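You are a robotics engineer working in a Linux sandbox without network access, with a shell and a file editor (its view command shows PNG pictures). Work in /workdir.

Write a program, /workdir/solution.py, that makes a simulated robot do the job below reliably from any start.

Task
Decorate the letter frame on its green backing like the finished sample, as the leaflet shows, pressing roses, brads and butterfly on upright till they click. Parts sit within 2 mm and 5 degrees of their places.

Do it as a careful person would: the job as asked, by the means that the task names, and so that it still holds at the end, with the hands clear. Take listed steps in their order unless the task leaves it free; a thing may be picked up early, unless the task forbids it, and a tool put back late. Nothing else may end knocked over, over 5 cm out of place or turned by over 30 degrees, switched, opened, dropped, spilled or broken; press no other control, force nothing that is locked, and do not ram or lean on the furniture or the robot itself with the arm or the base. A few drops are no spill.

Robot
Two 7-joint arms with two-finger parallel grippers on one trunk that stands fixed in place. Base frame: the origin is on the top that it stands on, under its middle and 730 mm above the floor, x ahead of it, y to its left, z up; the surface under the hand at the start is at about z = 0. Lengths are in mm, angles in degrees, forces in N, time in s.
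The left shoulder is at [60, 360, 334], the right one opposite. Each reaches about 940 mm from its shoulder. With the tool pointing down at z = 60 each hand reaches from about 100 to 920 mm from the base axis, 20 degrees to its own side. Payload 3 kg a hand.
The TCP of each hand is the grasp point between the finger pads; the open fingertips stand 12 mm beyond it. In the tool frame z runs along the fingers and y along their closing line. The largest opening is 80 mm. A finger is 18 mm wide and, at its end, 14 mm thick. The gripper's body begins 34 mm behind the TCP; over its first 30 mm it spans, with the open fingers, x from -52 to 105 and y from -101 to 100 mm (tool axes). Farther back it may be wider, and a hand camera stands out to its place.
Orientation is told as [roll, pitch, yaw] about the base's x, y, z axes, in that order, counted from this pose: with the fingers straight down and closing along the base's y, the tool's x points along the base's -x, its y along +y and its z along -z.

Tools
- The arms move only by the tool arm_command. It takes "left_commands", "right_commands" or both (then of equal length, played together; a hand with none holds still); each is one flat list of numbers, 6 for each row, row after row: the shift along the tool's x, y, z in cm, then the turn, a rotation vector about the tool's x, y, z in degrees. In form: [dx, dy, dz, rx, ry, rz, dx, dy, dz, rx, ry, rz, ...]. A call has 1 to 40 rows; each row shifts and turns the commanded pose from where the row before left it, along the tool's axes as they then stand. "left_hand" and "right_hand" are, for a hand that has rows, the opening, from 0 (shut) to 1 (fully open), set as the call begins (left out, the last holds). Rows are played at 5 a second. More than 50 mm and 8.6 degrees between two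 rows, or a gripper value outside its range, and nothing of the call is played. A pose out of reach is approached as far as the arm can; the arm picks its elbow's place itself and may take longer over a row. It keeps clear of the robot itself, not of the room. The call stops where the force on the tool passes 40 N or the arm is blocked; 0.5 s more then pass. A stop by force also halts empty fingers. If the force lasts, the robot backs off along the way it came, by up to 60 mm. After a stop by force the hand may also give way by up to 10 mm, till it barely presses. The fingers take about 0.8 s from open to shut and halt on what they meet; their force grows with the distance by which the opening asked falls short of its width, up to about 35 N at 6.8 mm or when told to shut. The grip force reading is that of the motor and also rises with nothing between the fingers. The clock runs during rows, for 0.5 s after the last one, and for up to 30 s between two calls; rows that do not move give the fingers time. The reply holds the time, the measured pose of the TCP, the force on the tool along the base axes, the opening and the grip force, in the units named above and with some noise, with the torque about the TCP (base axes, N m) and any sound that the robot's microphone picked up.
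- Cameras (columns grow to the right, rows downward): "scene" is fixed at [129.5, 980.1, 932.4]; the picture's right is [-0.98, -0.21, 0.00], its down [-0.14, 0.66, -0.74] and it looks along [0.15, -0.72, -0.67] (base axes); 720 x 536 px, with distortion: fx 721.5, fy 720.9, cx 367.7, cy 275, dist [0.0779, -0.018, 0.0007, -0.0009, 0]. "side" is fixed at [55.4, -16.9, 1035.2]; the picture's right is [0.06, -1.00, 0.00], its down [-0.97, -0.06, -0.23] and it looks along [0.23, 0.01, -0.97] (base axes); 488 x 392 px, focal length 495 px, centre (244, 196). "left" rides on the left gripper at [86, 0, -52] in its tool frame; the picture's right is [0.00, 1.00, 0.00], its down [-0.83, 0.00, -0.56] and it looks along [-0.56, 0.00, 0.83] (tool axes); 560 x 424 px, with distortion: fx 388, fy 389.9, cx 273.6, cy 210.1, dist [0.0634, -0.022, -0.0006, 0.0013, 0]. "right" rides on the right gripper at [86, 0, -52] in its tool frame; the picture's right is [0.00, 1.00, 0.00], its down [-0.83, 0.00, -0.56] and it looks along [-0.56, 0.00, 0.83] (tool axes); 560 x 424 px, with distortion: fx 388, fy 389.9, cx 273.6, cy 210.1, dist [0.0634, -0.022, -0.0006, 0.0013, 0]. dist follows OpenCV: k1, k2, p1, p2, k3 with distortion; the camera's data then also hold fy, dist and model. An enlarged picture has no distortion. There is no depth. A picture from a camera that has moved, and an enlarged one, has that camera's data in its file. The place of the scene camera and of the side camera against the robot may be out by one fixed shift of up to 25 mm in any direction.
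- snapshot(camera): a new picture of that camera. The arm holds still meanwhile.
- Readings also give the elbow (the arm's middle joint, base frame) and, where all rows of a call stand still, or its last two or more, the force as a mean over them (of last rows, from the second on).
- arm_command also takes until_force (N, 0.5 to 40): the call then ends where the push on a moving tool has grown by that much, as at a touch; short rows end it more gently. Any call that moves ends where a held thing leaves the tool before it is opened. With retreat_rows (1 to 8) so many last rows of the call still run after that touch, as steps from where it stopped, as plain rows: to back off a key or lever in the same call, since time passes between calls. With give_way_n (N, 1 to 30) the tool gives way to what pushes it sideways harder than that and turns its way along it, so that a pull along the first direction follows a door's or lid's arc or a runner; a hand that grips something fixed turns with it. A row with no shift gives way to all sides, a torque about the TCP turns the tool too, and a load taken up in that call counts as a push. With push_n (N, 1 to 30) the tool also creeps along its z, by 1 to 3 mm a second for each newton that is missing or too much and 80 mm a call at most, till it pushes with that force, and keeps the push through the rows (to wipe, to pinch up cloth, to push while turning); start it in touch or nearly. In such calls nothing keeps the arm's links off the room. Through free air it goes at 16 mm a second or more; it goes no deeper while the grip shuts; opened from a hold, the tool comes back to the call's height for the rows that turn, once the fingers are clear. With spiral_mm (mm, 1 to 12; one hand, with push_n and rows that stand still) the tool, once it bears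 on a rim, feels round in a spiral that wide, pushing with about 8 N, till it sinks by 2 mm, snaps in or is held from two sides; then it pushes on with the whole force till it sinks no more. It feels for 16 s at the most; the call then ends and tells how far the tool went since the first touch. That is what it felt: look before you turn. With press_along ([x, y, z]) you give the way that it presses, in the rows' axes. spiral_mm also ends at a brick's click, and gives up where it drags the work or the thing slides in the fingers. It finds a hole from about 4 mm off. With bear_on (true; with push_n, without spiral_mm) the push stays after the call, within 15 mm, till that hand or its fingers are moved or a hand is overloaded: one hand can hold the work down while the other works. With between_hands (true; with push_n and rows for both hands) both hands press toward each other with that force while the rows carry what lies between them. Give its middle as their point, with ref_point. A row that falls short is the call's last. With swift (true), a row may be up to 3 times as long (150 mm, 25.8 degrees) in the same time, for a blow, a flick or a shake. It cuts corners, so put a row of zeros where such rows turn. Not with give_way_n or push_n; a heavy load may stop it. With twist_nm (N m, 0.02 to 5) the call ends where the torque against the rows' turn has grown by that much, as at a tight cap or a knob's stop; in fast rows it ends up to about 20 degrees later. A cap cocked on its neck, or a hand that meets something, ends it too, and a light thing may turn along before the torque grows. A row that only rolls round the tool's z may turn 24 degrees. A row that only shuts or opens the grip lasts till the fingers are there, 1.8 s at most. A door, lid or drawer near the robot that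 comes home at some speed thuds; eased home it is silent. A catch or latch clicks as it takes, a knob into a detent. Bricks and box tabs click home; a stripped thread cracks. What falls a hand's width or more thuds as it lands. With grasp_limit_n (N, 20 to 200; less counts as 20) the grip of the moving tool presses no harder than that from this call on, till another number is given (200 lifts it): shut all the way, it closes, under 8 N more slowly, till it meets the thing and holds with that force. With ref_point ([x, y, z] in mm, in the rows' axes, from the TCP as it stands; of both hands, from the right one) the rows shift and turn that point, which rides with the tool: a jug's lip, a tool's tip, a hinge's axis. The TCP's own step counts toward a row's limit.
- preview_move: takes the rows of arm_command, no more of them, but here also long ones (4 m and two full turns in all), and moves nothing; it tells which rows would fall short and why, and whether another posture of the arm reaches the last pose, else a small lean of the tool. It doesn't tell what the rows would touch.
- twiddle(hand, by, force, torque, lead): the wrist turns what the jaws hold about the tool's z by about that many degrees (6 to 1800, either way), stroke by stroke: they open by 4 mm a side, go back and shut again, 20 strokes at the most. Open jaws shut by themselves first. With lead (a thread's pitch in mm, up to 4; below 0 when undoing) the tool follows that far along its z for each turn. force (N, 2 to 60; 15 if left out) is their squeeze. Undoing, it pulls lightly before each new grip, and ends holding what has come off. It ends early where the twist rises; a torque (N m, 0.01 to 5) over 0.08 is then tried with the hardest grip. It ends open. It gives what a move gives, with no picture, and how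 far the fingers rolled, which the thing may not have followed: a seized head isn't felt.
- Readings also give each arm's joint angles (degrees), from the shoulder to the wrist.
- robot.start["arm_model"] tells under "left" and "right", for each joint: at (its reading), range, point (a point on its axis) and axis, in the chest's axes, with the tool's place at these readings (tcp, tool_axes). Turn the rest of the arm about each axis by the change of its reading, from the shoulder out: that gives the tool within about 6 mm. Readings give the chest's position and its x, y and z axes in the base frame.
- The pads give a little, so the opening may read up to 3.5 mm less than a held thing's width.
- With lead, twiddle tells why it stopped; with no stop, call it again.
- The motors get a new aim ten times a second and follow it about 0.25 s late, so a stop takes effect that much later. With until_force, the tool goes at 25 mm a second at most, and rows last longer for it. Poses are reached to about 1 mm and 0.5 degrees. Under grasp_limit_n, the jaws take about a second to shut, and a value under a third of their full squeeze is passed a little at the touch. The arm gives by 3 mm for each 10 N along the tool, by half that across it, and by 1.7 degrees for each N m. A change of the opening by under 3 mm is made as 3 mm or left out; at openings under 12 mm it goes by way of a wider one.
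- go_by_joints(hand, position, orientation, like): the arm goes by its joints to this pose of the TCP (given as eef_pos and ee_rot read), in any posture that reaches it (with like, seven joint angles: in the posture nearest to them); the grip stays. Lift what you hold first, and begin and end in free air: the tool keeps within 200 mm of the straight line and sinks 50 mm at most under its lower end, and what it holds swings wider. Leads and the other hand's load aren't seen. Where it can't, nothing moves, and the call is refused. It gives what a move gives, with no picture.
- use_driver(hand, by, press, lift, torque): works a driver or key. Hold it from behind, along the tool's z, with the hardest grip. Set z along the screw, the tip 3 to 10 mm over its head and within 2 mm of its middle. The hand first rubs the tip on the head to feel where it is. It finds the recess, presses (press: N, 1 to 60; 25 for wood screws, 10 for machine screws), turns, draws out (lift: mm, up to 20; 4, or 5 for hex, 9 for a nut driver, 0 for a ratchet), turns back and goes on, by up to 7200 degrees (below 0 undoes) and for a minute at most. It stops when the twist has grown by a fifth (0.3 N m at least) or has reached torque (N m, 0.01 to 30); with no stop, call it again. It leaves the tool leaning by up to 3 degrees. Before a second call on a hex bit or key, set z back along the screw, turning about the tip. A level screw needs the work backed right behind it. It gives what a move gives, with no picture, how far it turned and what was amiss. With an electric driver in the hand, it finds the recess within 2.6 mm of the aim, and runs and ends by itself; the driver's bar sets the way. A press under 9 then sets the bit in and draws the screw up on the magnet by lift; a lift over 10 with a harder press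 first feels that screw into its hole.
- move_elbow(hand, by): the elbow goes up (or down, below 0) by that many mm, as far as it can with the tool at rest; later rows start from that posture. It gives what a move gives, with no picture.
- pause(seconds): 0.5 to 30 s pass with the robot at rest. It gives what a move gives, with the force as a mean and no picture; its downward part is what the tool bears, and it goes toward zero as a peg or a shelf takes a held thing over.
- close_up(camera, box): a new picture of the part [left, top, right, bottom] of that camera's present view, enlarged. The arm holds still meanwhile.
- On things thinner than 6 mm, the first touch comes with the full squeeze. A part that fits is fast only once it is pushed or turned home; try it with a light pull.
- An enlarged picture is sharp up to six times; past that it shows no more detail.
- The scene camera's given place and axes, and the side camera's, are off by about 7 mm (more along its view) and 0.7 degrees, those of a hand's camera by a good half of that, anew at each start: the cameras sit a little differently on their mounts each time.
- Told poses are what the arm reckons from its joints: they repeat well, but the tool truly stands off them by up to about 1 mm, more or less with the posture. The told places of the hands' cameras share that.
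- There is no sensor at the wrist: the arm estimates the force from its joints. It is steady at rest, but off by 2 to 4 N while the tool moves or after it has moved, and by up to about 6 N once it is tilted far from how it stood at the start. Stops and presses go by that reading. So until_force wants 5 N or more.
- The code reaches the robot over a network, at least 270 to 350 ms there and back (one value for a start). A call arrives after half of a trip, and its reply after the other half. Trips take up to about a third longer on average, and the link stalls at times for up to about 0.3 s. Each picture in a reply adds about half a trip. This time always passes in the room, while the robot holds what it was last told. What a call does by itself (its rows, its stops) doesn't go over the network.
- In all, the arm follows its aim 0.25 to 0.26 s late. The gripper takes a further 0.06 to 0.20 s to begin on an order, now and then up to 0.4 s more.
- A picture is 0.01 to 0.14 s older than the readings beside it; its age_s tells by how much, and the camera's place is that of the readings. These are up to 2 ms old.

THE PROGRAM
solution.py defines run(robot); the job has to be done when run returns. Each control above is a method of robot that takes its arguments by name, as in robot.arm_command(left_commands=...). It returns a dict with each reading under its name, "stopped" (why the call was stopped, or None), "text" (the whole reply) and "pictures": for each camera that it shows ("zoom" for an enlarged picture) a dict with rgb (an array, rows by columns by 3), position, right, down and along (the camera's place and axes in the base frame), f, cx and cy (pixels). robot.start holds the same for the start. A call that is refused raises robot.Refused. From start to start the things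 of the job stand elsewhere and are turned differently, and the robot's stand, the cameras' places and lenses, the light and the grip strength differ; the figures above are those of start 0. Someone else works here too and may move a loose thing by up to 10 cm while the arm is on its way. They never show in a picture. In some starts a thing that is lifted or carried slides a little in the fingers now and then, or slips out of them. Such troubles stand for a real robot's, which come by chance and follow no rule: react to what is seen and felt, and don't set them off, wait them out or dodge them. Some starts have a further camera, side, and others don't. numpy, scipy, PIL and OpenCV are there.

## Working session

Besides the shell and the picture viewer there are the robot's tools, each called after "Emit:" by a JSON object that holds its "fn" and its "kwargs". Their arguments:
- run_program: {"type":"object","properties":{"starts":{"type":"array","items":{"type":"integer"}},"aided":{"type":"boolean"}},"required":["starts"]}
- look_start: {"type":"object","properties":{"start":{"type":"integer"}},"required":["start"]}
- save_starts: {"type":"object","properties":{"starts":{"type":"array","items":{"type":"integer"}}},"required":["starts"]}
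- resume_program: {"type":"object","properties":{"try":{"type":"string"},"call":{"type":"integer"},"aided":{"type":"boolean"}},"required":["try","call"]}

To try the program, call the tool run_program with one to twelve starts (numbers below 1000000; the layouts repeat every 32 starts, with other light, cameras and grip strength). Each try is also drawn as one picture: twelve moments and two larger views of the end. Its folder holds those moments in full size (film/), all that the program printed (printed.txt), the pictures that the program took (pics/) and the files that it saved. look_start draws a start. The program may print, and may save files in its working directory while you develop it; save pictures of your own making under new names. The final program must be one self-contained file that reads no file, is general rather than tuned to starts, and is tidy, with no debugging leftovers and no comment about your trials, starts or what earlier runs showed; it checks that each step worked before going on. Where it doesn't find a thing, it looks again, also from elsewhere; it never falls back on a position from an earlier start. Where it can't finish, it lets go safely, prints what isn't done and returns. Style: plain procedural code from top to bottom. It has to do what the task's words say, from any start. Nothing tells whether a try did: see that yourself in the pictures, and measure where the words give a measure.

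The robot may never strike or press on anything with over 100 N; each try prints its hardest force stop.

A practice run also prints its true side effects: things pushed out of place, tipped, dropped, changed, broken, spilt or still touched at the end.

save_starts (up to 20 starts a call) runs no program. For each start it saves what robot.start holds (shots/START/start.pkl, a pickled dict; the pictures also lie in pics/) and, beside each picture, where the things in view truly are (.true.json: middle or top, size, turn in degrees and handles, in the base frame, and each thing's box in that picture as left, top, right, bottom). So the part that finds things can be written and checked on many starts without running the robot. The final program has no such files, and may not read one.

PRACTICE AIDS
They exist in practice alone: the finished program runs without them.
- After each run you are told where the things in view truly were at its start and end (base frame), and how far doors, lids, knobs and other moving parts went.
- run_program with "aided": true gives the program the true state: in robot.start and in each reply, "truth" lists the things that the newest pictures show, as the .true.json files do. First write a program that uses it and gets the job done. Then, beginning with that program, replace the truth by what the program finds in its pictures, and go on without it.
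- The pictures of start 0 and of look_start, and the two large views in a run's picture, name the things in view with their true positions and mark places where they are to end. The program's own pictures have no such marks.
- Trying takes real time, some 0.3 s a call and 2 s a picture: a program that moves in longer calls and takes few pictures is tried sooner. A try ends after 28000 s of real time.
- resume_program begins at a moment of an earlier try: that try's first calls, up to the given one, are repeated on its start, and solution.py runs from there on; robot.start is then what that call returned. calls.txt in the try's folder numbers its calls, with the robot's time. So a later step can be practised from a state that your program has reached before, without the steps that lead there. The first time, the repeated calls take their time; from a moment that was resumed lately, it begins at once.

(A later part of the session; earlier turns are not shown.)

Emit:
{"fn": "run_program", "kwargs": {"starts": [174,175,176,179,180,182,185,186,187,189,190,161]}}

```text
start 174: the program ran to its end; ended at 1259 s after 699 calls; force stops 0; side effects: none; picture: runs/035_start174/film.png
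truly, at the start (base frame, mm): crackled frame middle [369.0, 111.0, 17.0], turned 97.0 degrees; dotted letter middle [418.0, -370.0, 13.0], turned -98.0 degrees; curled swirl middle [401.0, -456.0, 11.0], turned -74.0 degrees; long swirl middle [363.0, -532.0, 11.0], turned 93.0 degrees; leaf collar middle [466.0, -561.0, 10.0], turned -91.0 degrees; leaf collar middle [311.0, -457.0, 10.0], turned -65.0 degrees; cream frame rose middle [200.0, -512.0, 16.0], turned -77.0 degrees; pink frame rose middle [196.0, -242.0, 16.0], turned 35.0 degrees; teal frame rose middle [233.0, -408.0, 15.0], turned 73.0 degrees; teal frame rose middle [295.0, -579.0, 9.0], turned -170.0 degrees; teal frame rose middle [199.0, -157.0, 15.0], turned 104.0 degrees; bronze butterfly middle [160.0, 84.0, 8.0], turned 179.0 degrees; brass letter brad middle [488.0, -272.0, 12.0], turned 45.0 degrees; steel letter brad middle [210.0, 26.0, 12.0], turned -40.0 degrees; steel letter brad middle [269.0, -60.0, 12.0], turned 13.0 degrees; pearl brad middle [347.0, -93.0, 14.0], turned -87.0 degrees
truly, at the end (base frame, mm): crackled frame middle [350.0, -206.0, 25.0], turned -90.0 degrees; dotted letter middle [353.0, -206.0, 21.0], turned -90.0 degrees; curled swirl middle [420.0, -143.0, 27.0], turned -90.0 degrees; long swirl middle [289.0, -268.0, 27.0], turned -90.0 degrees; leaf collar middle [326.0, -147.0, 26.0], turned -18.0 degrees; leaf collar middle [391.0, -268.0, 26.0], turned -89.0 degrees; cream frame rose middle [324.0, -146.0, 41.0], turned -90.0 degrees; pink frame rose middle [390.0, -266.0, 40.0], turned -90.0 degrees; teal frame rose middle [345.0, -269.0, 31.0], turned -90.0 degrees; teal frame rose middle [272.0, -151.0, 31.0], turned -90.0 degrees; teal frame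 rose middle [371.0, -144.0, 31.0], turned -90.0 degrees; bronze butterfly middle [432.0, -206.0, 29.0], turned -90.0 degrees; brass letter brad middle [275.0, -186.0, 28.0], turned -88.0 degrees; steel letter brad middle [275.0, -234.0, 28.0], turned -89.0 degrees; steel letter brad middle [275.0, -210.0, 28.0], turned -90.0 degrees; pearl brad middle [439.0, -253.0, 30.0], turned -57.0 degrees

start 175: the program ran to its end; ended at 1559 s after 822 calls; force stops 0; side effects: none; picture: runs/035_start175/film.png
truly, at the start (base frame, mm): crackled frame middle [408.0, 134.0, 17.0], turned -3.0 degrees; dotted letter middle [380.0, -358.0, 13.0], turned 78.0 degrees; curled swirl middle [165.0, -283.0, 8.0], turned -170.0 degrees; long swirl middle [389.0, -448.0, 11.0], turned -114.0 degrees; leaf collar middle [182.0, -201.0, 10.0], turned 179.0 degrees; leaf collar middle [288.0, -454.0, 10.0], turned 177.0 degrees; cream frame rose middle [343.0, -578.0, 12.0], turned 71.0 degrees; pink frame rose middle [237.0, -524.0, 16.0], turned -150.0 degrees; teal frame rose middle [155.0, -117.0, 9.0], turned 131.0 degrees; teal frame rose middle [250.0, -368.0, 15.0], turned -15.0 degrees; teal frame rose middle [156.0, -457.0, 9.0], turned 75.0 degrees; bronze butterfly middle [161.0, 149.0, 8.0], turned 60.0 degrees; brass letter brad middle [214.0, -252.0, 12.0], turned 11.0 degrees; steel letter brad middle [285.0, 169.0, 6.0], turned -13.0 degrees; steel letter brad middle [157.0, 71.0, 6.0], turned 71.0 degrees; pearl brad middle [483.0, -166.0, 14.0], turned 62.0 degrees
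truly, at the end (base frame, mm): crackled frame middle [351.0, -206.0, 25.0], turned -90.0 degrees; dotted letter middle [354.0, -206.0, 21.0], turned -90.0 degrees; curled swirl middle [421.0, -144.0, 27.0], turned -90.0 degrees; long swirl middle [290.0, -268.0, 27.0], turned -91.0 degrees; leaf collar middle [323.0, -144.0, 26.0], turned 126.0 degrees; leaf collar middle [389.0, -264.0, 26.0], turned 126.0 degrees; cream frame rose middle [325.0, -146.0, 41.0], turned -90.0 degrees; pink frame rose middle [390.0, -266.0, 40.0], turned -89.0 degrees; teal frame rose middle [273.0, -151.0, 31.0], turned -90.0 degrees; teal frame rose middle [372.0, -144.0, 31.0], turned -90.0 degrees; teal frame rose middle [345.0, -269.0, 31.0], turned -90.0 degrees; bronze butterfly middle [432.0, -206.0, 29.0], turned -91.0 degrees; brass letter brad middle [276.0, -186.0, 28.0], turned -90.0 degrees; steel letter brad middle [276.0, -234.0, 28.0], turned -92.0 degrees; steel letter brad middle [276.0, -210.0, 28.0], turned -89.0 degrees; pearl brad middle [428.0, -276.0, 30.0], turned 84.0 degrees

start 176: the program ran to its end; ended at 1191 s after 716 calls; force stops 0; side effects: none; picture: runs/035_start176/film.png
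truly, at the start (base frame, mm): crackled frame middle [370.0, 250.0, 17.0], turned -90.0 degrees; dotted letter middle [418.0, -170.0, 13.0], turned -98.0 degrees; curled swirl middle [436.0, -249.0, 11.0], turned -78.0 degrees; long swirl middle [428.0, -321.0, 11.0], turned -100.0 degrees; leaf collar middle [297.0, -148.0, 10.0], turned -81.0 degrees; leaf collar middle [288.0, -224.0, 10.0], turned 94.0 degrees; cream frame rose middle [299.0, -346.0, 16.0], turned -63.0 degrees; pink frame rose middle [214.0, -330.0, 16.0], turned -104.0 degrees; teal frame rose middle [211.0, 25.0, 15.0], turned -146.0 degrees; teal frame rose middle [349.0, -241.0, 15.0], turned -32.0 degrees; teal frame rose middle [159.0, -192.0, 9.0], turned 125.0 degrees; bronze butterfly middle [182.0, 331.0, 13.0], turned -56.0 degrees; brass letter brad middle [185.0, 101.0, 12.0], turned 121.0 degrees; steel letter brad middle [487.0, 136.0, 12.0], turned 80.0 degrees; steel letter brad middle [228.0, 130.0, 12.0], turned 107.0 degrees; pearl brad middle [245.0, 372.0, 7.0], turned -9.0 degrees
truly, at the end (base frame, mm): crackled frame middle [350.0, -5.0, 25.0], turned -90.0 degrees; dotted letter middle [353.0, -4.0, 21.0], turned -90.0 degrees; curled swirl middle [420.0, 57.0, 27.0], turned -90.0 degrees; long swirl middle [289.0, -67.0, 27.0], turned -90.0 degrees; leaf collar middle [392.0, -66.0, 26.0], turned -18.0 degrees; leaf collar middle [322.0, 57.0, 26.0], turned 126.0 degrees; cream frame rose middle [324.0, 55.0, 41.0], turned -90.0 degrees; pink frame rose middle [390.0, -65.0, 40.0], turned -90.0 degrees; teal frame rose middle [345.0, -68.0, 31.0], turned -90.0 degrees; teal frame rose middle [371.0, 57.0, 31.0], turned -90.0 degrees; teal frame rose middle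 [272.0, 50.0, 31.0], turned -90.0 degrees; bronze butterfly middle [432.0, -5.0, 29.0], turned -90.0 degrees; brass letter brad middle [275.0, 15.0, 28.0], turned -92.0 degrees; steel letter brad middle [275.0, -9.0, 28.0], turned -89.0 degrees; steel letter brad middle [275.0, -33.0, 28.0], turned -90.0 degrees; pearl brad middle [439.0, -52.0, 30.0], turned -159.0 degrees

start 179: the program ran to its end; ended at 1394 s after 807 calls; force stops 0; side effects: none; picture: runs/035_start179/film.png
truly, at the start (base frame, mm): crackled frame middle [370.0, 350.0, 17.0], turned -90.0 degrees; dotted letter middle [428.0, -45.0, 13.0], turned -87.0 degrees; curled swirl middle [470.0, -169.0, 11.0], turned -148.0 degrees; long swirl middle [398.0, -258.0, 10.0], turned -129.0 degrees; leaf collar middle [280.0, -50.0, 10.0], turned 12.0 degrees; leaf collar middle [340.0, -130.0, 10.0], turned -146.0 degrees; cream frame rose middle [280.0, -264.0, 16.0], turned -88.0 degrees; pink frame rose middle [178.0, 27.0, 16.0], turned 67.0 degrees; teal frame rose middle [156.0, 96.0, 9.0], turned 90.0 degrees; teal frame rose middle [185.0, -193.0, 15.0], turned -155.0 degrees; teal frame rose middle [157.0, -24.0, 9.0], turned 171.0 degrees; bronze butterfly middle [160.0, 226.0, 8.0], turned 170.0 degrees; brass letter brad middle [210.0, 160.0, 12.0], turned -153.0 degrees; steel letter brad middle [447.0, 225.0, 12.0], turned 11.0 degrees; steel letter brad middle [326.0, 225.0, 12.0], turned -136.0 degrees; pearl brad middle [315.0, 469.0, 8.0], turned -80.0 degrees
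truly, at the end (base frame, mm): crackled frame middle [351.0, 95.0, 25.0], turned -90.0 degrees; dotted letter middle [353.0, 96.0, 21.0], turned -90.0 degrees; curled swirl middle [421.0, 158.0, 27.0], turned -89.0 degrees; long swirl middle [291.0, 33.0, 27.0], turned -90.0 degrees; leaf collar middle [324.0, 158.0, 26.0], turned 126.0 degrees; leaf collar middle [389.0, 35.0, 26.0], turned -161.0 degrees; cream frame rose middle [325.0, 155.0, 41.0], turned -90.0 degrees; pink frame rose middle [391.0, 35.0, 40.0], turned -90.0 degrees; teal frame rose middle [372.0, 157.0, 31.0], turned -90.0 degrees; teal frame rose middle [273.0, 150.0, 31.0], turned -90.0 degrees; teal frame rose middle [346.0, 32.0, 31.0], turned -90.0 degrees; bronze butterfly middle [433.0, 96.0, 29.0], turned -89.0 degrees; brass letter brad middle [276.0, 115.0, 28.0], turned -91.0 degrees; steel letter brad middle [276.0, 67.0, 28.0], turned -89.0 degrees; steel letter brad middle [276.0, 91.0, 28.0], turned -90.0 degrees; pearl brad middle [429.0, 26.0, 30.0], turned 166.0 degrees

start 180: the program ran to its end; ended at 1223 s after 696 calls; force stops 0; side effects: none; picture: runs/035_start180/film.png
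truly, at the start (base frame, mm): crackled frame middle [346.0, 372.0, 17.0], turned -2.0 degrees; dotted letter middle [418.0, -70.0, 13.0], turned -98.0 degrees; curled swirl middle [389.0, -159.0, 11.0], turned 93.0 degrees; long swirl middle [456.0, -262.0, 9.0], turned 62.0 degrees; leaf collar middle [310.0, -72.0, 10.0], turned -90.0 degrees; leaf collar middle [295.0, -137.0, 10.0], turned -92.0 degrees; cream frame rose middle [221.0, -280.0, 12.0], turned -5.0 degrees; pink frame rose middle [217.0, -213.0, 16.0], turned -1.0 degrees; teal frame rose middle [462.0, -162.0, 15.0], turned 98.0 degrees; teal frame rose middle [162.0, -85.0, 10.0], turned 149.0 degrees; teal frame rose middle [189.0, -165.0, 15.0], turned 16.0 degrees; bronze butterfly middle [212.0, 428.0, 13.0], turned 110.0 degrees; brass letter brad middle [182.0, 183.0, 12.0], turned 166.0 degrees; steel letter brad middle [463.0, 303.0, 12.0], turned 34.0 degrees; steel letter brad middle [159.0, 432.0, 6.0], turned -3.0 degrees; pearl brad middle [430.0, 214.0, 14.0], turned 143.0 degrees
truly, at the end (base frame, mm): crackled frame middle [351.0, 95.0, 25.0], turned -90.0 degrees; dotted letter middle [353.0, 95.0, 21.0], turned -90.0 degrees; curled swirl middle [421.0, 158.0, 27.0], turned -90.0 degrees; long swirl middle [290.0, 33.0, 27.0], turned -89.0 degrees; leaf collar middle [326.0, 157.0, 26.0], turned 54.0 degrees; leaf collar middle [393.0, 35.0, 26.0], turned -18.0 degrees; cream frame rose middle [325.0, 155.0, 41.0], turned -90.0 degrees; pink frame rose middle [391.0, 35.0, 40.0], turned -90.0 degrees; teal frame rose middle [372.0, 157.0, 31.0], turned -90.0 degrees; teal frame rose middle [273.0, 150.0, 31.0], turned -91.0 degrees; teal frame rose middle [346.0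, 32.0, 31.0], turned -90.0 degrees; bronze butterfly middle [432.0, 95.0, 29.0], turned -90.0 degrees; brass letter brad middle [276.0, 115.0, 28.0], turned -89.0 degrees; steel letter brad middle [276.0, 67.0, 28.0], turned -89.0 degrees; steel letter brad middle [276.0, 91.0, 28.0], turned -90.0 degrees; pearl brad middle [429.0, 25.0, 30.0], turned 65.0 degrees

start 182: the program ran to its end; ended at 1510 s after 852 calls; force stops 0; side effects: none; picture: runs/035_start182/film.png
truly, at the start (base frame, mm): crackled frame middle [370.0, 250.0, 17.0], turned -90.0 degrees; dotted letter middle [418.0, -170.0, 13.0], turned -98.0 degrees; curled swirl middle [436.0, -249.0, 11.0], turned -78.0 degrees; long swirl middle [464.0, -366.0, 8.0], turned -171.0 degrees; leaf collar middle [318.0, -156.0, 10.0], turned 110.0 degrees; leaf collar middle [181.0, -90.0, 10.0], turned 147.0 degrees; cream frame rose middle [370.0, -314.0, 16.0], turned 81.0 degrees; pink frame rose middle [275.0, -241.0, 16.0], turned 68.0 degrees; teal frame rose middle [158.0, -191.0, 9.0], turned 16.0 degrees; teal frame rose middle [207.0, -322.0, 15.0], turned -162.0 degrees; teal frame rose middle [186.0, -379.0, 9.0], turned -19.0 degrees; bronze butterfly middle [219.0, 227.0, 13.0], turned 38.0 degrees; brass letter brad middle [261.0, -169.0, 12.0], turned 105.0 degrees; steel letter brad middle [474.0, 129.0, 12.0], turned 105.0 degrees; steel letter brad middle [159.0, 275.0, 6.0], turned -50.0 degrees; pearl brad middle [153.0, 25.0, 7.0], turned 80.0 degrees
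truly, at the end (base frame, mm): crackled frame middle [351.0, -5.0, 25.0], turned -90.0 degrees; dotted letter middle [354.0, -5.0, 21.0], turned -90.0 degrees; curled swirl middle [421.0, 57.0, 27.0], turned -89.0 degrees; long swirl middle [290.0, -68.0, 27.0], turned -89.0 degrees; leaf collar middle [389.0, -66.0, 26.0], turned -162.0 degrees; leaf collar middle [323.0, 56.0, 26.0], turned 127.0 degrees; cream frame rose middle [325.0, 55.0, 41.0], turned -90.0 degrees; pink frame rose middle [391.0, -65.0, 40.0], turned -90.0 degrees; teal frame rose middle [346.0, -68.0, 31.0], turned -90.0 degrees; teal frame rose middle [372.0, 57.0, 31.0], turned -90.0 degrees; teal frame rose middle [273.0, 49.0, 31.0], turned -90.0 degrees; bronze butterfly middle [433.0, -5.0, 29.0], turned -90.0 degrees; brass letter brad middle [276.0, 14.0, 28.0], turned -90.0 degrees; steel letter brad middle [276.0, -34.0, 28.0], turned -91.0 degrees; steel letter brad middle [276.0, -10.0, 28.0], turned -90.0 degrees; pearl brad middle [440.0, -52.0, 30.0], turned 90.0 degrees

start 185: the program ran to its end; ended at 1276 s after 742 calls; force stops 0; side effects: none; picture: runs/035_start185/film.png
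truly, at the start (base frame, mm): crackled frame middle [351.0, 199.0, 17.0], turned -89.0 degrees; dotted letter middle [418.0, -270.0, 13.0], turned -98.0 degrees; curled swirl middle [436.0, -349.0, 11.0], turned -78.0 degrees; long swirl middle [453.0, -437.0, 11.0], turned 150.0 degrees; leaf collar middle [232.0, -358.0, 10.0], turned -112.0 degrees; leaf collar middle [283.0, -454.0, 10.0], turned 14.0 degrees; cream frame rose middle [345.0, -425.0, 16.0], turned -90.0 degrees; pink frame rose middle [160.0, -451.0, 10.0], turned 119.0 degrees; teal frame rose middle [350.0, -363.0, 15.0], turned -123.0 degrees; teal frame rose middle [155.0, -133.0, 11.0], turned 125.0 degrees; teal frame rose middle [204.0, -197.0, 15.0], turned 173.0 degrees; bronze butterfly middle [160.0, 216.0, 8.0], turned -30.0 degrees; brass letter brad middle [208.0, -75.0, 12.0], turned 31.0 degrees; steel letter brad middle [219.0, 176.0, 12.0], turned -36.0 degrees; steel letter brad middle [159.0, 28.0, 6.0], turned 100.0 degrees; pearl brad middle [194.0, 268.0, 8.0], turned -2.0 degrees
truly, at the end (base frame, mm): crackled frame middle [351.0, -106.0, 25.0], turned -90.0 degrees; dotted letter middle [354.0, -105.0, 21.0], turned -90.0 degrees; curled swirl middle [421.0, -43.0, 27.0], turned -90.0 degrees; long swirl middle [291.0, -168.0, 27.0], turned -90.0 degrees; leaf collar middle [393.0, -167.0, 26.0], turned -18.0 degrees; leaf collar middle [327.0, -44.0, 26.0], turned 54.0 degrees; cream frame rose middle [325.0, -46.0, 41.0], turned -90.0 degrees; pink frame rose middle [391.0, -166.0, 40.0], turned -90.0 degrees; teal frame rose middle [372.0, -44.0, 31.0], turned -90.0 degrees; teal frame rose middle [273.0, -51.0, 31.0], turned -90.0 degrees; teal frame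 rose middle [346.0, -169.0, 31.0], turned -90.0 degrees; bronze butterfly middle [433.0, -106.0, 29.0], turned -90.0 degrees; brass letter brad middle [276.0, -86.0, 28.0], turned -90.0 degrees; steel letter brad middle [276.0, -134.0, 28.0], turned -91.0 degrees; steel letter brad middle [276.0, -110.0, 28.0], turned -90.0 degrees; pearl brad middle [440.0, -153.0, 30.0], turned 3.0 degrees

start 186: the program ran to its end; ended at 994 s after 533 calls; force stops 0; side effects: none; picture: runs/035_start186/film.png
truly, at the start (base frame, mm): crackled frame middle [360.0, 448.0, 17.0], turned -86.0 degrees; dotted letter middle [418.0, -70.0, 13.0], turned -98.0 degrees; curled swirl middle [293.0, -85.0, 11.0], turned -66.0 degrees; long swirl middle [466.0, -225.0, 11.0], turned -27.0 degrees; leaf collar middle [185.0, -280.0, 5.0], turned -5.0 degrees; leaf collar middle [159.0, -117.0, 5.0], turned 20.0 degrees; cream frame rose middle [265.0, -179.0, 16.0], turned -10.0 degrees; pink frame rose middle [202.0, -29.0, 16.0], turned -172.0 degrees; teal frame rose middle [215.0, -191.0, 15.0], turned 116.0 degrees; teal frame rose middle [378.0, -286.0, 9.0], turned -88.0 degrees; teal frame rose middle [159.0, 45.0, 9.0], turned 87.0 degrees; bronze butterfly middle [180.0, 414.0, 13.0], turned -15.0 degrees; brass letter brad middle [237.0, 309.0, 12.0], turned -7.0 degrees; steel letter brad middle [203.0, 346.0, 12.0], turned -50.0 degrees; steel letter brad middle [413.0, 278.0, 12.0], turned -41.0 degrees; pearl brad middle [249.0, 222.0, 14.0], turned 37.0 degrees
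truly, at the end (base frame, mm): crackled frame middle [351.0, 95.0, 25.0], turned -90.0 degrees; dotted letter middle [353.0, 96.0, 21.0], turned -90.0 degrees; curled swirl middle [421.0, 157.0, 27.0], turned -90.0 degrees; long swirl middle [290.0, 33.0, 27.0], turned -90.0 degrees; leaf collar middle [324.0, 157.0, 26.0], turned 126.0 degrees; leaf collar middle [388.0, 35.0, 26.0], turned -162.0 degrees; cream frame rose middle [265.0, -179.0, 16.0], turned -10.0 degrees; pink frame rose middle [202.0, -29.0, 16.0], turned -172.0 degrees; teal frame rose middle [215.0, -191.0, 15.0], turned 116.0 degrees; teal frame rose middle [378.0, -286.0, 9.0], turned -88.0 degrees; teal frame rose middle [159.0, 45.0, 9.0], turned 87.0 degrees; bronze butterfly middle [433.0, 95.0, 29.0], turned -91.0 degrees; brass letter brad middle [237.0, 309.0, 12.0], turned -7.0 degrees; steel letter brad middle [203.0, 346.0, 12.0], turned -50.0 degrees; steel letter brad middle [413.0, 278.0, 12.0], turned -41.0 degrees; pearl brad middle [429.0, 25.0, 30.0], turned 13.0 degrees
, seat)
    ~~~~^^^^^^^^^^^
  File "solution.py", line 2261, in g
    r=f(*a,**k)
  File "solution.py", line 2261, in g
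    r=f(*a,**k)
  File "solution.py", line 2195, in fill
    recover(job)
    ~~~~~~~^^^^^
  File "solution.py", line 2260, in g
    b=before(*a,**k) if before else None
      ~~~~~~^^^^^^^^
  File "solution.py", line 2311, in a_recover
    if DEV.setbacks>DEV.most or job.now['t']>DEV.longest: raise KeyboardInterrupt('too many setbacks')
                                                          ^^^^^^^^^^^^^^^^^^^^^^^^^^^^^^^^^^^^^^^^^^^^
KeyboardInterrupt: too many setbacks

start 187: the program ran to its end; ended at 1319 s after 747 calls; force stops 0; side effects: none; picture: runs/035_start187/film.png
truly, at the start (base frame, mm): crackled frame middle [370.0, 300.0, 17.0], turned -90.0 degrees; dotted letter middle [418.0, -120.0, 13.0], turned -98.0 degrees; curled swirl middle [436.0, -199.0, 11.0], turned -78.0 degrees; long swirl middle [460.0, -326.0, 8.0], turned 120.0 degrees; leaf collar middle [280.0, -163.0, 10.0], turned -83.0 degrees; leaf collar middle [231.0, -291.0, 10.0], turned -104.0 degrees; cream frame rose middle [305.0, -303.0, 16.0], turned 43.0 degrees; pink frame rose middle [196.0, -16.0, 16.0], turned -32.0 degrees; teal frame rose middle [387.0, -329.0, 10.0], turned 18.0 degrees; teal frame rose middle [160.0, -102.0, 10.0], turned 39.0 degrees; teal frame rose middle [282.0, -231.0, 15.0], turned -86.0 degrees; bronze butterfly middle [200.0, 396.0, 13.0], turned 62.0 degrees; brass letter brad middle [241.0, -80.0, 12.0], turned 135.0 degrees; steel letter brad middle [161.0, 49.0, 8.0], turned -59.0 degrees; steel letter brad middle [171.0, 117.0, 12.0], turned -174.0 degrees; pearl brad middle [419.0, 159.0, 14.0], turned -17.0 degrees
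truly, at the end (base frame, mm): crackled frame middle [351.0, 45.0, 25.0], turned -90.0 degrees; dotted letter middle [353.0, 45.0, 21.0], turned -90.0 degrees; curled swirl middle [421.0, 107.0, 27.0], turned -90.0 degrees; long swirl middle [290.0, -17.0, 27.0], turned -90.0 degrees; leaf collar middle [393.0, -16.0, 26.0], turned -17.0 degrees; leaf collar middle [323.0, 104.0, 26.0], turned -161.0 degrees; cream frame rose middle [325.0, 105.0, 41.0], turned -90.0 degrees; pink frame rose middle [391.0, -15.0, 40.0], turned -90.0 degrees; teal frame rose middle [346.0, -18.0, 31.0], turned -90.0 degrees; teal frame rose middle [273.0, 100.0, 31.0], turned -90.0 degrees; teal frame rose middle [372.0, 107.0, 31.0], turned -90.0 degrees; bronze butterfly middle [433.0, 45.0, 29.0], turned -90.0 degrees; brass letter brad middle [276.0, 65.0, 28.0], turned -90.0 degrees; steel letter brad middle [276.0, 41.0, 28.0], turned -90.0 degrees; steel letter brad middle [276.0, 17.0, 28.0], turned -88.0 degrees; pearl brad middle [440.0, -2.0, 30.0], turned -52.0 degrees

start 189: the program ran to its end; ended at 1285 s after 726 calls; force stops 0; side effects: none; picture: runs/035_start189/film.png
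truly, at the start (base frame, mm): crackled frame middle [370.0, 150.0, 17.0], turned -90.0 degrees; dotted letter middle [418.0, -270.0, 13.0], turned -98.0 degrees; curled swirl middle [436.0, -349.0, 11.0], turned -78.0 degrees; long swirl middle [408.0, -458.0, 10.0], turned 158.0 degrees; leaf collar middle [308.0, -236.0, 10.0], turned 10.0 degrees; leaf collar middle [270.0, -353.0, 10.0], turned -29.0 degrees; cream frame rose middle [345.0, -425.0, 16.0], turned -90.0 degrees; pink frame rose middle [204.0, -182.0, 16.0], turned -142.0 degrees; teal frame rose middle [235.0, -417.0, 15.0], turned 171.0 degrees; teal frame rose middle [174.0, -300.0, 15.0], turned 87.0 degrees; teal frame rose middle [171.0, -114.0, 15.0], turned 19.0 degrees; bronze butterfly middle [181.0, 212.0, 13.0], turned 168.0 degrees; brass letter brad middle [174.0, -38.0, 12.0], turned -94.0 degrees; steel letter brad middle [156.0, 159.0, 6.0], turned -152.0 degrees; steel letter brad middle [232.0, 80.0, 12.0], turned 140.0 degrees; pearl brad middle [330.0, 270.0, 8.0], turned 20.0 degrees
truly, at the end (base frame, mm): crackled frame middle [350.0, -106.0, 25.0], turned -90.0 degrees; dotted letter middle [353.0, -105.0, 21.0], turned -90.0 degrees; curled swirl middle [421.0, -44.0, 27.0], turned -90.0 degrees; long swirl middle [290.0, -168.0, 27.0], turned -90.0 degrees; leaf collar middle [324.0, -48.0, 26.0], turned -92.0 degrees; leaf collar middle [392.0, -167.0, 26.0], turned -18.0 degrees; cream frame rose middle [324.0, -46.0, 41.0], turned -90.0 degrees; pink frame rose middle [390.0, -166.0, 40.0], turned -90.0 degrees; teal frame rose middle [371.0, -44.0, 31.0], turned -90.0 degrees; teal frame rose middle [345.0, -169.0, 31.0], turned -90.0 degrees; teal frame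 rose middle [272.0, -51.0, 31.0], turned -90.0 degrees; bronze butterfly middle [432.0, -106.0, 29.0], turned -90.0 degrees; brass letter brad middle [275.0, -86.0, 28.0], turned -90.0 degrees; steel letter brad middle [275.0, -110.0, 28.0], turned -90.0 degrees; steel letter brad middle [275.0, -134.0, 28.0], turned -89.0 degrees; pearl brad middle [439.0, -153.0, 30.0], turned 30.0 degrees

start 190: the program ran to its end; ended at 1151 s after 673 calls; force stops 0; side effects: none; picture: runs/035_start190/film.png
truly, at the start (base frame, mm): crackled frame middle [385.0, 431.0, 17.0], turned -19.0 degrees; dotted letter middle [418.0, -70.0, 13.0], turned -98.0 degrees; curled swirl middle [436.0, -149.0, 11.0], turned -78.0 degrees; long swirl middle [471.0, -230.0, 11.0], turned 165.0 degrees; leaf collar middle [277.0, -131.0, 10.0], turned -40.0 degrees; leaf collar middle [338.0, -223.0, 10.0], turned 98.0 degrees; cream frame rose middle [201.0, -193.0, 16.0], turned -165.0 degrees; pink frame rose middle [172.0, -20.0, 16.0], turned 103.0 degrees; teal frame rose middle [171.0, 60.0, 15.0], turned -120.0 degrees; teal frame rose middle [179.0, -83.0, 15.0], turned -33.0 degrees; teal frame rose middle [195.0, -254.0, 15.0], turned -170.0 degrees; bronze butterfly middle [222.0, 379.0, 13.0], turned -164.0 degrees; brass letter brad middle [263.0, 225.0, 12.0], turned 125.0 degrees; steel letter brad middle [156.0, 211.0, 6.0], turned -174.0 degrees; steel letter brad middle [174.0, 434.0, 12.0], turned 167.0 degrees; pearl brad middle [445.0, 208.0, 14.0], turned -149.0 degrees
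truly, at the end (base frame, mm): crackled frame middle [351.0, 94.0, 25.0], turned -90.0 degrees; dotted letter middle [354.0, 94.0, 21.0], turned -90.0 degrees; curled swirl middle [421.0, 157.0, 27.0], turned -90.0 degrees; long swirl middle [290.0, 32.0, 27.0], turned -89.0 degrees; leaf collar middle [325.0, 152.0, 26.0], turned -90.0 degrees; leaf collar middle [388.0, 33.0, 26.0], turned -162.0 degrees; cream frame rose middle [325.0, 154.0, 41.0], turned -90.0 degrees; pink frame rose middle [391.0, 34.0, 40.0], turned -90.0 degrees; teal frame rose middle [273.0, 149.0, 31.0], turned -90.0 degrees; teal frame rose middle [372.0, 156.0, 31.0], turned -90.0 degrees; teal frame rose middle [346.0, 31.0, 31.0], turned -90.0 degrees; bronze butterfly middle [432.0, 94.0, 29.0], turned -90.0 degrees; brass letter brad middle [276.0, 114.0, 28.0], turned -90.0 degrees; steel letter brad middle [276.0, 90.0, 28.0], turned -90.0 degrees; steel letter brad middle [276.0, 66.0, 28.0], turned -90.0 degrees; pearl brad middle [440.0, 47.0, 30.0], turned -177.0 degrees

start 161: the program ran to its end; ended at 2173 s after 1216 calls; force stops 0; side effects: none; picture: runs/035_start161/film.png
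truly, at the start (base frame, mm): crackled frame middle [370.0, 50.0, 17.0], turned -90.0 degrees; dotted letter middle [391.0, -369.0, 13.0], turned 93.0 degrees; curled swirl middle [160.0, -425.0, 8.0], turned -161.0 degrees; long swirl middle [427.0, -559.0, 8.0], turned -149.0 degrees; leaf collar middle [250.0, -413.0, 10.0], turned -67.0 degrees; leaf collar middle [276.0, -548.0, 10.0], turned 127.0 degrees; cream frame rose middle [166.0, -571.0, 11.0], turned -80.0 degrees; pink frame rose middle [461.0, -483.0, 16.0], turned 5.0 degrees; teal frame rose middle [179.0, -348.0, 15.0], turned -180.0 degrees; teal frame rose middle [350.0, -510.0, 15.0], turned 80.0 degrees; teal frame rose middle [160.0, -256.0, 11.0], turned -83.0 degrees; bronze butterfly middle [182.0, 135.0, 13.0], turned 159.0 degrees; brass letter brad middle [438.0, -85.0, 12.0], turned 88.0 degrees; steel letter brad middle [120.0, -147.0, 6.0], turned 120.0 degrees; steel letter brad middle [246.0, -74.0, 12.0], turned -97.0 degrees; pearl brad middle [217.0, 63.0, 14.0], turned -115.0 degrees
truly, at the end (base frame, mm): crackled frame middle [350.0, -206.0, 25.0], turned -90.0 degrees; dotted letter middle [354.0, -206.0, 21.0], turned -90.0 degrees; curled swirl middle [310.0, -507.0, 11.0], turned 64.0 degrees; long swirl middle [290.0, -269.0, 27.0], turned -90.0 degrees; leaf collar middle [388.0, -267.0, 26.0], turned -162.0 degrees; leaf collar middle [322.0, -146.0, 26.0], turned -162.0 degrees; cream frame rose middle [324.0, -146.0, 41.0], turned -90.0 degrees; pink frame rose middle [391.0, -266.0, 40.0], turned -90.0 degrees; teal frame rose middle [346.0, -269.0, 31.0], turned -90.0 degrees; teal frame rose middle [371.0, -144.0, 31.0], turned -90.0 degrees; teal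 frame rose middle [272.0, -151.0, 31.0], turned -90.0 degrees; bronze butterfly middle [432.0, -206.0, 29.0], turned -90.0 degrees; brass letter brad middle [275.0, -186.0, 28.0], turned -90.0 degrees; steel letter brad middle [275.0, -210.0, 28.0], turned -90.0 degrees; steel letter brad middle [275.0, -234.0, 28.0], turned -91.0 degrees; pearl brad middle [440.0, -253.0, 30.0], turned -111.0 degrees
, seat)
    ~~~~^^^^^^^^^^^
  File "solution.py", line 2261, in g
    r=f(*a,**k)
  File "solution.py", line 2261, in g
    r=f(*a,**k)
  File "solution.py", line 2195, in fill
    recover(job)
    ~~~~~~~^^^^^
  File "solution.py", line 2260, in g
    b=before(*a,**k) if before else None
      ~~~~~~^^^^^^^^
  File "solution.py", line 2311, in a_recover
    if DEV.setbacks>DEV.most or job.now['t']>DEV.longest: raise KeyboardInterrupt('too many setbacks')
                                                          ^^^^^^^^^^^^^^^^^^^^^^^^^^^^^^^^^^^^^^^^^^^^
KeyboardInterrupt: too many setbacks
```

```bash
cd /workdir
for d in runs/035_*; do echo "== $d"; grep -nE "Setback|leant|MISSING|no click|Not done|All parts|DRIFT|left out" $d/log.txt | cut -c1-150; done
```

```text
== runs/035_start161
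106:Setback: the curled swirl has slipped out of the fingers
119:Setback: the curled swirl is not where it was seen
123:DRIFT right [48.0,69.0,-82.0,153.0,46.0,101.0,-49.0] [63.0,81.0,-132.0,156.0,22.0,121.0,-51.0] [-11.0,-63.0,-34.0,158.0,-12.0,110.0,36.0] gaps [11
369:SEAT curled swirl [-65.0,70.0,8.0] t 666.0 real 1216 cpu 343 call 381 MISSING 
379:Setback: the long swirl does not show as it should
399:Setback: the long swirl is not where it was seen
575:DRIFT right [-34.0,-25.0,40.0,170.0,31.0,33.0,-206.0] [-53.0,4.0,50.0,168.0,-9.0,8.0,-178.0] [-52.0,5.0,45.0,167.0,-22.0,10.0,-168.0] gaps [116.0,
583:DRIFT right [-30.0,17.0,15.0,160.0,-56.0,5.0,-142.0] [-38.0,-24.0,48.0,171.0,39.0,30.0,-211.0] [-41.0,-23.0,49.0,169.0,34.0,31.0,-207.0] gaps [45.
610:DRIFT right [30.0,16.0,44.0,131.0,-20.0,42.0,111.0] [36.0,28.0,36.0,132.0,-32.0,29.0,118.0] [45.0,26.0,28.0,133.0,-23.0,28.0,112.0] gaps [43.0,31.
614:DRIFT right [45.0,26.0,28.0,133.0,-23.0,28.0,112.0] [50.0,32.0,22.0,130.0,-28.0,24.0,116.0] [64.0,30.0,10.0,132.0,-11.0,21.0,104.0] gaps [42.0,19.
618:DRIFT right [64.0,30.0,10.0,132.0,-11.0,21.0,104.0] [63.0,26.0,12.0,133.0,-10.0,24.0,104.0] [63.0,26.0,12.0,133.0,-10.0,24.0,104.0] gaps [13.0,13.
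706:Setback: the collar has missed its peg
752:Setback: the collar has missed its peg
1239:DRIFT right [-87.0,54.0,85.0,159.0,-80.0,54.0,-158.0] [-98.0,56.0,98.0,163.0,-72.0,60.0,-163.0] [-102.0,41.0,103.0,164.0,-61.0,47.0,-169.0] gaps 
1357:Setback: the curled swirl is not where it was seen
1368:    raise Setback(f"the {part.kind} is not where it was seen")
1369:<run_path>.Setback: the curled swirl is not where it was seen
== runs/035_start174
42:DRIFT right [-79.0,35.0,90.0,161.0,-46.0,43.0,28.0] [-94.0,37.0,104.0,168.0,-63.0,41.0,18.0] [-98.0,30.0,109.0,169.0,-56.0,36.0,14.0] gaps [103.0,1
328:DRIFT right [-25.0,4.0,-1.0,145.0,2.0,29.0,-28.0] [-25.0,16.0,-1.0,146.0,3.0,18.0,-29.0] [-29.0,17.0,2.0,146.0,0.0,18.0,-27.0] gaps [94.0,93.0]
375:Setback: the pearl has slipped out of the fingers
459:DRIFT left [44.0,60.0,18.0,66.0,-18.0,56.0,52.0] [45.0,66.0,17.0,63.0,-19.0,54.0,53.0] [46.0,66.0,16.0,63.0,-18.0,54.0,52.0] gaps [11.0,11.0]
688:DRIFT right [3.0,13.0,26.0,165.0,-61.0,6.0,44.0] [-7.0,-8.0,64.0,175.0,40.0,11.0,-28.0] [-9.0,-9.0,65.0,172.0,36.0,15.0,-25.0] gaps [79.0,74.0]
816:All parts are in place.
== runs/035_start175
456:DRIFT left [34.0,45.0,19.0,96.0,-18.0,43.0,58.0] [36.0,50.0,17.0,95.0,-21.0,39.0,59.0] [36.0,50.0,17.0,94.0,-20.0,39.0,59.0] gaps [14.0,14.0]
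966:All parts are in place.
== runs/035_start176
97:DRIFT right [21.0,-3.0,-5.0,154.0,1.0,27.0,2.0] [22.0,11.0,-5.0,156.0,0.0,11.0,4.0] [28.0,12.0,-9.0,156.0,5.0,11.0,0.0] gaps [115.0,114.0]
256:Setback: the collar has slipped out of the fingers
271:Setback: the collar does not show as it should
484:Setback: the brass brad does not sit on its pegs
552:DRIFT right [53.0,42.0,6.0,98.0,-19.0,43.0,102.0] [50.0,46.0,7.0,99.0,-8.0,36.0,114.0] [58.0,46.0,-2.0,99.0,2.0,35.0,107.0] gaps [92.0,65.0]
840:All parts are in place.
== runs/035_start179
129:Setback: the fingers did not close on the long swirl as they should
137:Setback: the long swirl is not where it was seen
162:DRIFT left [32.0,-5.0,23.0,152.0,4.0,32.0,46.0] [33.0,10.0,21.0,154.0,-11.0,17.0,57.0] [27.0,10.0,26.0,154.0,-15.0,18.0,61.0] gaps [97.0,104.0]
186:Setback: the letter has slipped out of the fingers
327:Setback: the collar has missed its peg
660:Setback: the teal rose has slipped out of the fingers
680:DRIFT right [27.0,28.0,44.0,140.0,-47.0,27.0,112.0] [34.0,34.0,36.0,137.0,-55.0,24.0,118.0] [50.0,29.0,22.0,139.0,-38.0,17.0,106.0] gaps [51.0,30.
780:Setback: the teal rose has slipped out of the fingers
831:DRIFT right [16.0,4.0,23.0,141.0,0.0,46.0,-171.0] [17.0,18.0,20.0,141.0,-8.0,34.0,-166.0] [13.0,18.0,24.0,140.0,-11.0,34.0,-164.0] gaps [45.0,43.0
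951:All parts are in place.
== runs/035_start180
169:DRIFT right [35.0,4.0,2.0,144.0,-0.0,31.0,46.0] [35.0,16.0,3.0,145.0,1.0,18.0,46.0] [41.0,16.0,-2.0,145.0,5.0,18.0,43.0] gaps [55.0,59.0]
268:Setback: the collar does not show as it should
633:DRIFT left [69.0,17.0,8.0,145.0,-7.0,18.0,83.0] [71.0,25.0,5.0,143.0,-10.0,12.0,84.0] [71.0,25.0,5.0,143.0,-10.0,12.0,84.0] gaps [9.0,9.0]
702:DRIFT left [66.0,2.0,-22.0,142.0,1.0,36.0,28.0] [65.0,14.0,-19.0,145.0,11.0,23.0,22.0] [70.0,14.0,-23.0,144.0,14.0,23.0,20.0] gaps [71.0,63.0]
807:All parts are in place.
== runs/035_start182
123:Setback: the curled swirl does not sit on its pegs
250:Setback: the butterfly does not show as it should
335:Setback: the fingers did not close on the collar as they should
375:Setback: the collar has missed its peg
378:Setback: the collar has slipped out of the fingers
459:Setback: there is no settled way to grip the pearl
498:Setback: the pearl has slipped out of the fingers
682:DRIFT right [40.0,-4.0,20.0,151.0,2.0,33.0,-22.0] [40.0,10.0,17.0,154.0,-9.0,18.0,-14.0] [44.0,10.0,13.0,154.0,-8.0,18.0,-15.0] gaps [85.0,82.0]
1005:All parts are in place.
== runs/035_start185
126:DRIFT right [-39.0,-8.0,28.0,160.0,10.0,27.0,106.0] [-36.0,11.0,22.0,157.0,-19.0,12.0,130.0] [-13.0,10.0,2.0,157.0,-3.0,12.0,118.0] gaps [114.0,11
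130:DRIFT right [-13.0,10.0,2.0,157.0,-3.0,12.0,118.0] [-12.0,20.0,0.0,155.0,-5.0,5.0,120.0] [0.0,20.0,-6.0,154.0,19.0,6.0,102.0] gaps [92.0,92.0]
134:DRIFT right [0.0,20.0,-6.0,154.0,19.0,6.0,102.0] [8.0,-7.0,-21.0,160.0,-6.0,27.0,119.0] [13.0,-7.0,-27.0,159.0,-8.0,27.0,120.0] gaps [157.0,153.0]
141:DRIFT right [-90.0,46.0,113.0,168.0,-57.0,52.0,82.0] [-70.0,26.0,88.0,168.0,-70.0,29.0,91.0] [-75.0,8.0,101.0,172.0,-40.0,13.0,72.0] gaps [107.0,1
147:DRIFT right [-90.0,-14.0,146.0,165.0,67.0,8.0,-5.0] [-92.0,-16.0,149.0,164.0,72.0,8.0,-9.0] [-86.0,-17.0,143.0,164.0,74.0,10.0,-10.0] gaps [31.0,2
150:DRIFT right [-86.0,-17.0,143.0,164.0,75.0,10.0,-11.0] [15.0,-5.0,36.0,173.0,38.0,11.0,19.0] [-27.0,-12.0,79.0,171.0,47.0,16.0,12.0] gaps [97.0,55.
387:Setback: the pearl does not show as it should
470:DRIFT right [26.0,-1.0,5.0,148.0,-0.0,33.0,-63.0] [25.0,12.0,3.0,150.0,-3.0,18.0,-63.0] [29.0,12.0,-0.0,150.0,-1.0,18.0,-64.0] gaps [81.0,81.0]
622:DRIFT right [-72.0,47.0,109.0,164.0,-60.0,54.0,-12.0] [-57.0,35.0,83.0,164.0,-75.0,37.0,-5.0] [-52.0,10.0,86.0,168.0,-42.0,15.0,-26.0] gaps [114.0
629:DRIFT right [-4.0,16.0,34.0,162.0,-66.0,10.0,-7.0] [-61.0,-1.0,106.0,172.0,-2.0,10.0,-54.0] [-67.0,7.0,104.0,169.0,-30.0,15.0,-34.0] gaps [101.0,1
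634:DRIFT right [-82.0,26.0,120.0,167.0,-42.0,34.0,-24.0] [-47.0,-1.0,90.0,171.0,-12.0,6.0,-47.0] [-25.0,7.0,62.0,168.0,-36.0,10.0,-30.0] gaps [105.0,
638:DRIFT right [-6.0,14.0,37.0,164.0,-60.0,10.0,-12.0] [-36.0,11.0,59.0,172.0,-73.0,13.0,-6.0] [-73.0,11.0,108.0,169.0,-37.0,18.0,-30.0] gaps [130.0,
719:DRIFT left [61.0,10.0,17.0,137.0,-5.0,34.0,93.0] [65.0,22.0,13.0,136.0,-13.0,23.0,100.0] [65.0,22.0,13.0,136.0,-13.0,23.0,100.0] gaps [15.0,15.0]
723:DRIFT left [65.0,22.0,13.0,136.0,-13.0,23.0,100.0] [67.0,30.0,10.0,134.0,-17.0,18.0,102.0] [68.0,30.0,10.0,134.0,-16.0,17.0,102.0] gaps [10.0,9.0]
741:DRIFT left [-25.0,48.0,92.0,147.0,-51.0,75.0,-45.0] [-45.0,60.0,101.0,164.0,-82.0,64.0,-87.0] [-56.0,35.0,113.0,166.0,-66.0,40.0,-95.0] gaps [68.0
839:DRIFT right [-42.0,-26.0,38.0,172.0,31.0,32.0,-33.0] [-55.0,-1.0,47.0,175.0,15.0,4.0,-23.0] [-88.0,-41.0,100.0,166.0,86.0,40.0,-68.0] gaps [115.0,
879:All parts are in place.
== runs/035_start186
147:DRIFT left [52.0,-5.0,4.0,153.0,-0.0,32.0,40.0] [52.0,8.0,4.0,155.0,-3.0,16.0,43.0] [46.0,8.0,10.0,155.0,-6.0,17.0,46.0] gaps [80.0,85.0]
280:DRIFT left [40.0,4.0,4.0,142.0,-1.0,35.0,46.0] [41.0,15.0,3.0,144.0,-3.0,21.0,49.0] [47.0,15.0,-2.0,144.0,1.0,22.0,46.0] gaps [102.0,93.0]
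374:Setback: there is no way to grip the pearl
430:Setback: there is no way to grip the pearl
464:Setback: there is no way to grip the pearl
479:Setback: there is no way to grip the pearl
500:Setback: the fingers did not close on the pearl as they should
513:Setback: the fingers did not close on the pearl as they should
533:Setback: the fingers did not close on the pearl as they should
564:Setback: there is no way to grip the pearl
606:Setback: the fingers did not close on the pearl as they should
620:Setback: the fingers did not close on the pearl as they should
629:    raise Setback(f"the fingers did not close on the {part.kind} as they should")
630:<run_path>.Setback: the fingers did not close on the pearl as they should
== runs/035_start187
131:DRIFT right [8.0,23.0,-9.0,155.0,-32.0,-8.0,19.0] [-20.0,-5.0,28.0,161.0,8.0,15.0,-13.0] [-24.0,-5.0,32.0,160.0,9.0,15.0,-13.0] gaps [97.0,98.0]
268:Setback: the collar has missed its peg
346:Setback: the collar has missed its peg
370:Setback: the collar does not show as it should
872:All parts are in place.
== runs/035_start189
100:Setback: the curled swirl has slipped out of the fingers
303:Setback: the collar has slipped out of the fingers
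380:Setback: the collar does not show as it should
418:Setback: the collar has missed its peg
421:Setback: the collar has slipped out of the fingers
546:DRIFT right [24.0,20.0,52.0,134.0,-28.0,33.0,104.0] [36.0,34.0,40.0,128.0,-39.0,32.0,111.0] [40.0,32.0,37.0,128.0,-34.0,30.0,108.0] gaps [38.0,32.
551:DRIFT right [40.0,32.0,37.0,128.0,-34.0,30.0,108.0] [46.0,37.0,29.0,126.0,-42.0,26.0,115.0] [58.0,34.0,19.0,128.0,-28.0,22.0,105.0] gaps [40.0,20.
555:DRIFT right [58.0,34.0,19.0,128.0,-28.0,22.0,105.0] [56.0,30.0,21.0,129.0,-26.0,24.0,104.0] [56.0,30.0,21.0,130.0,-26.0,24.0,103.0] gaps [14.0,14.
811:DRIFT right [3.0,-23.0,-21.0,173.0,-13.0,28.0,-20.0] [8.0,-0.0,-23.0,175.0,-9.0,4.0,-21.0] [-88.0,-39.0,101.0,167.0,86.0,38.0,-83.0] gaps [159.0,2
853:All parts are in place.
== runs/035_start190
145:DRIFT left [4.0,-1.0,16.0,150.0,-18.0,49.0,-27.0] [1.0,9.0,12.0,154.0,-30.0,36.0,-20.0] [-4.0,9.0,17.0,154.0,-32.0,37.0,-18.0] gaps [109.0,108.0]
216:DRIFT left [5.0,6.0,-18.0,150.0,5.0,77.0,-2.0] [6.0,12.0,-17.0,158.0,8.0,62.0,-4.0] [10.0,13.0,-21.0,158.0,10.0,62.0,-6.0] gaps [77.0,76.0]
244:Setback: the butterfly does not show as it should
769:DRIFT left [-84.0,50.0,111.0,165.0,-59.0,56.0,-131.0] [-64.0,36.0,85.0,162.0,-72.0,38.0,-124.0] [-62.0,22.0,85.0,163.0,-58.0,26.0,-132.0] gaps [10
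790:All parts are in place.
```

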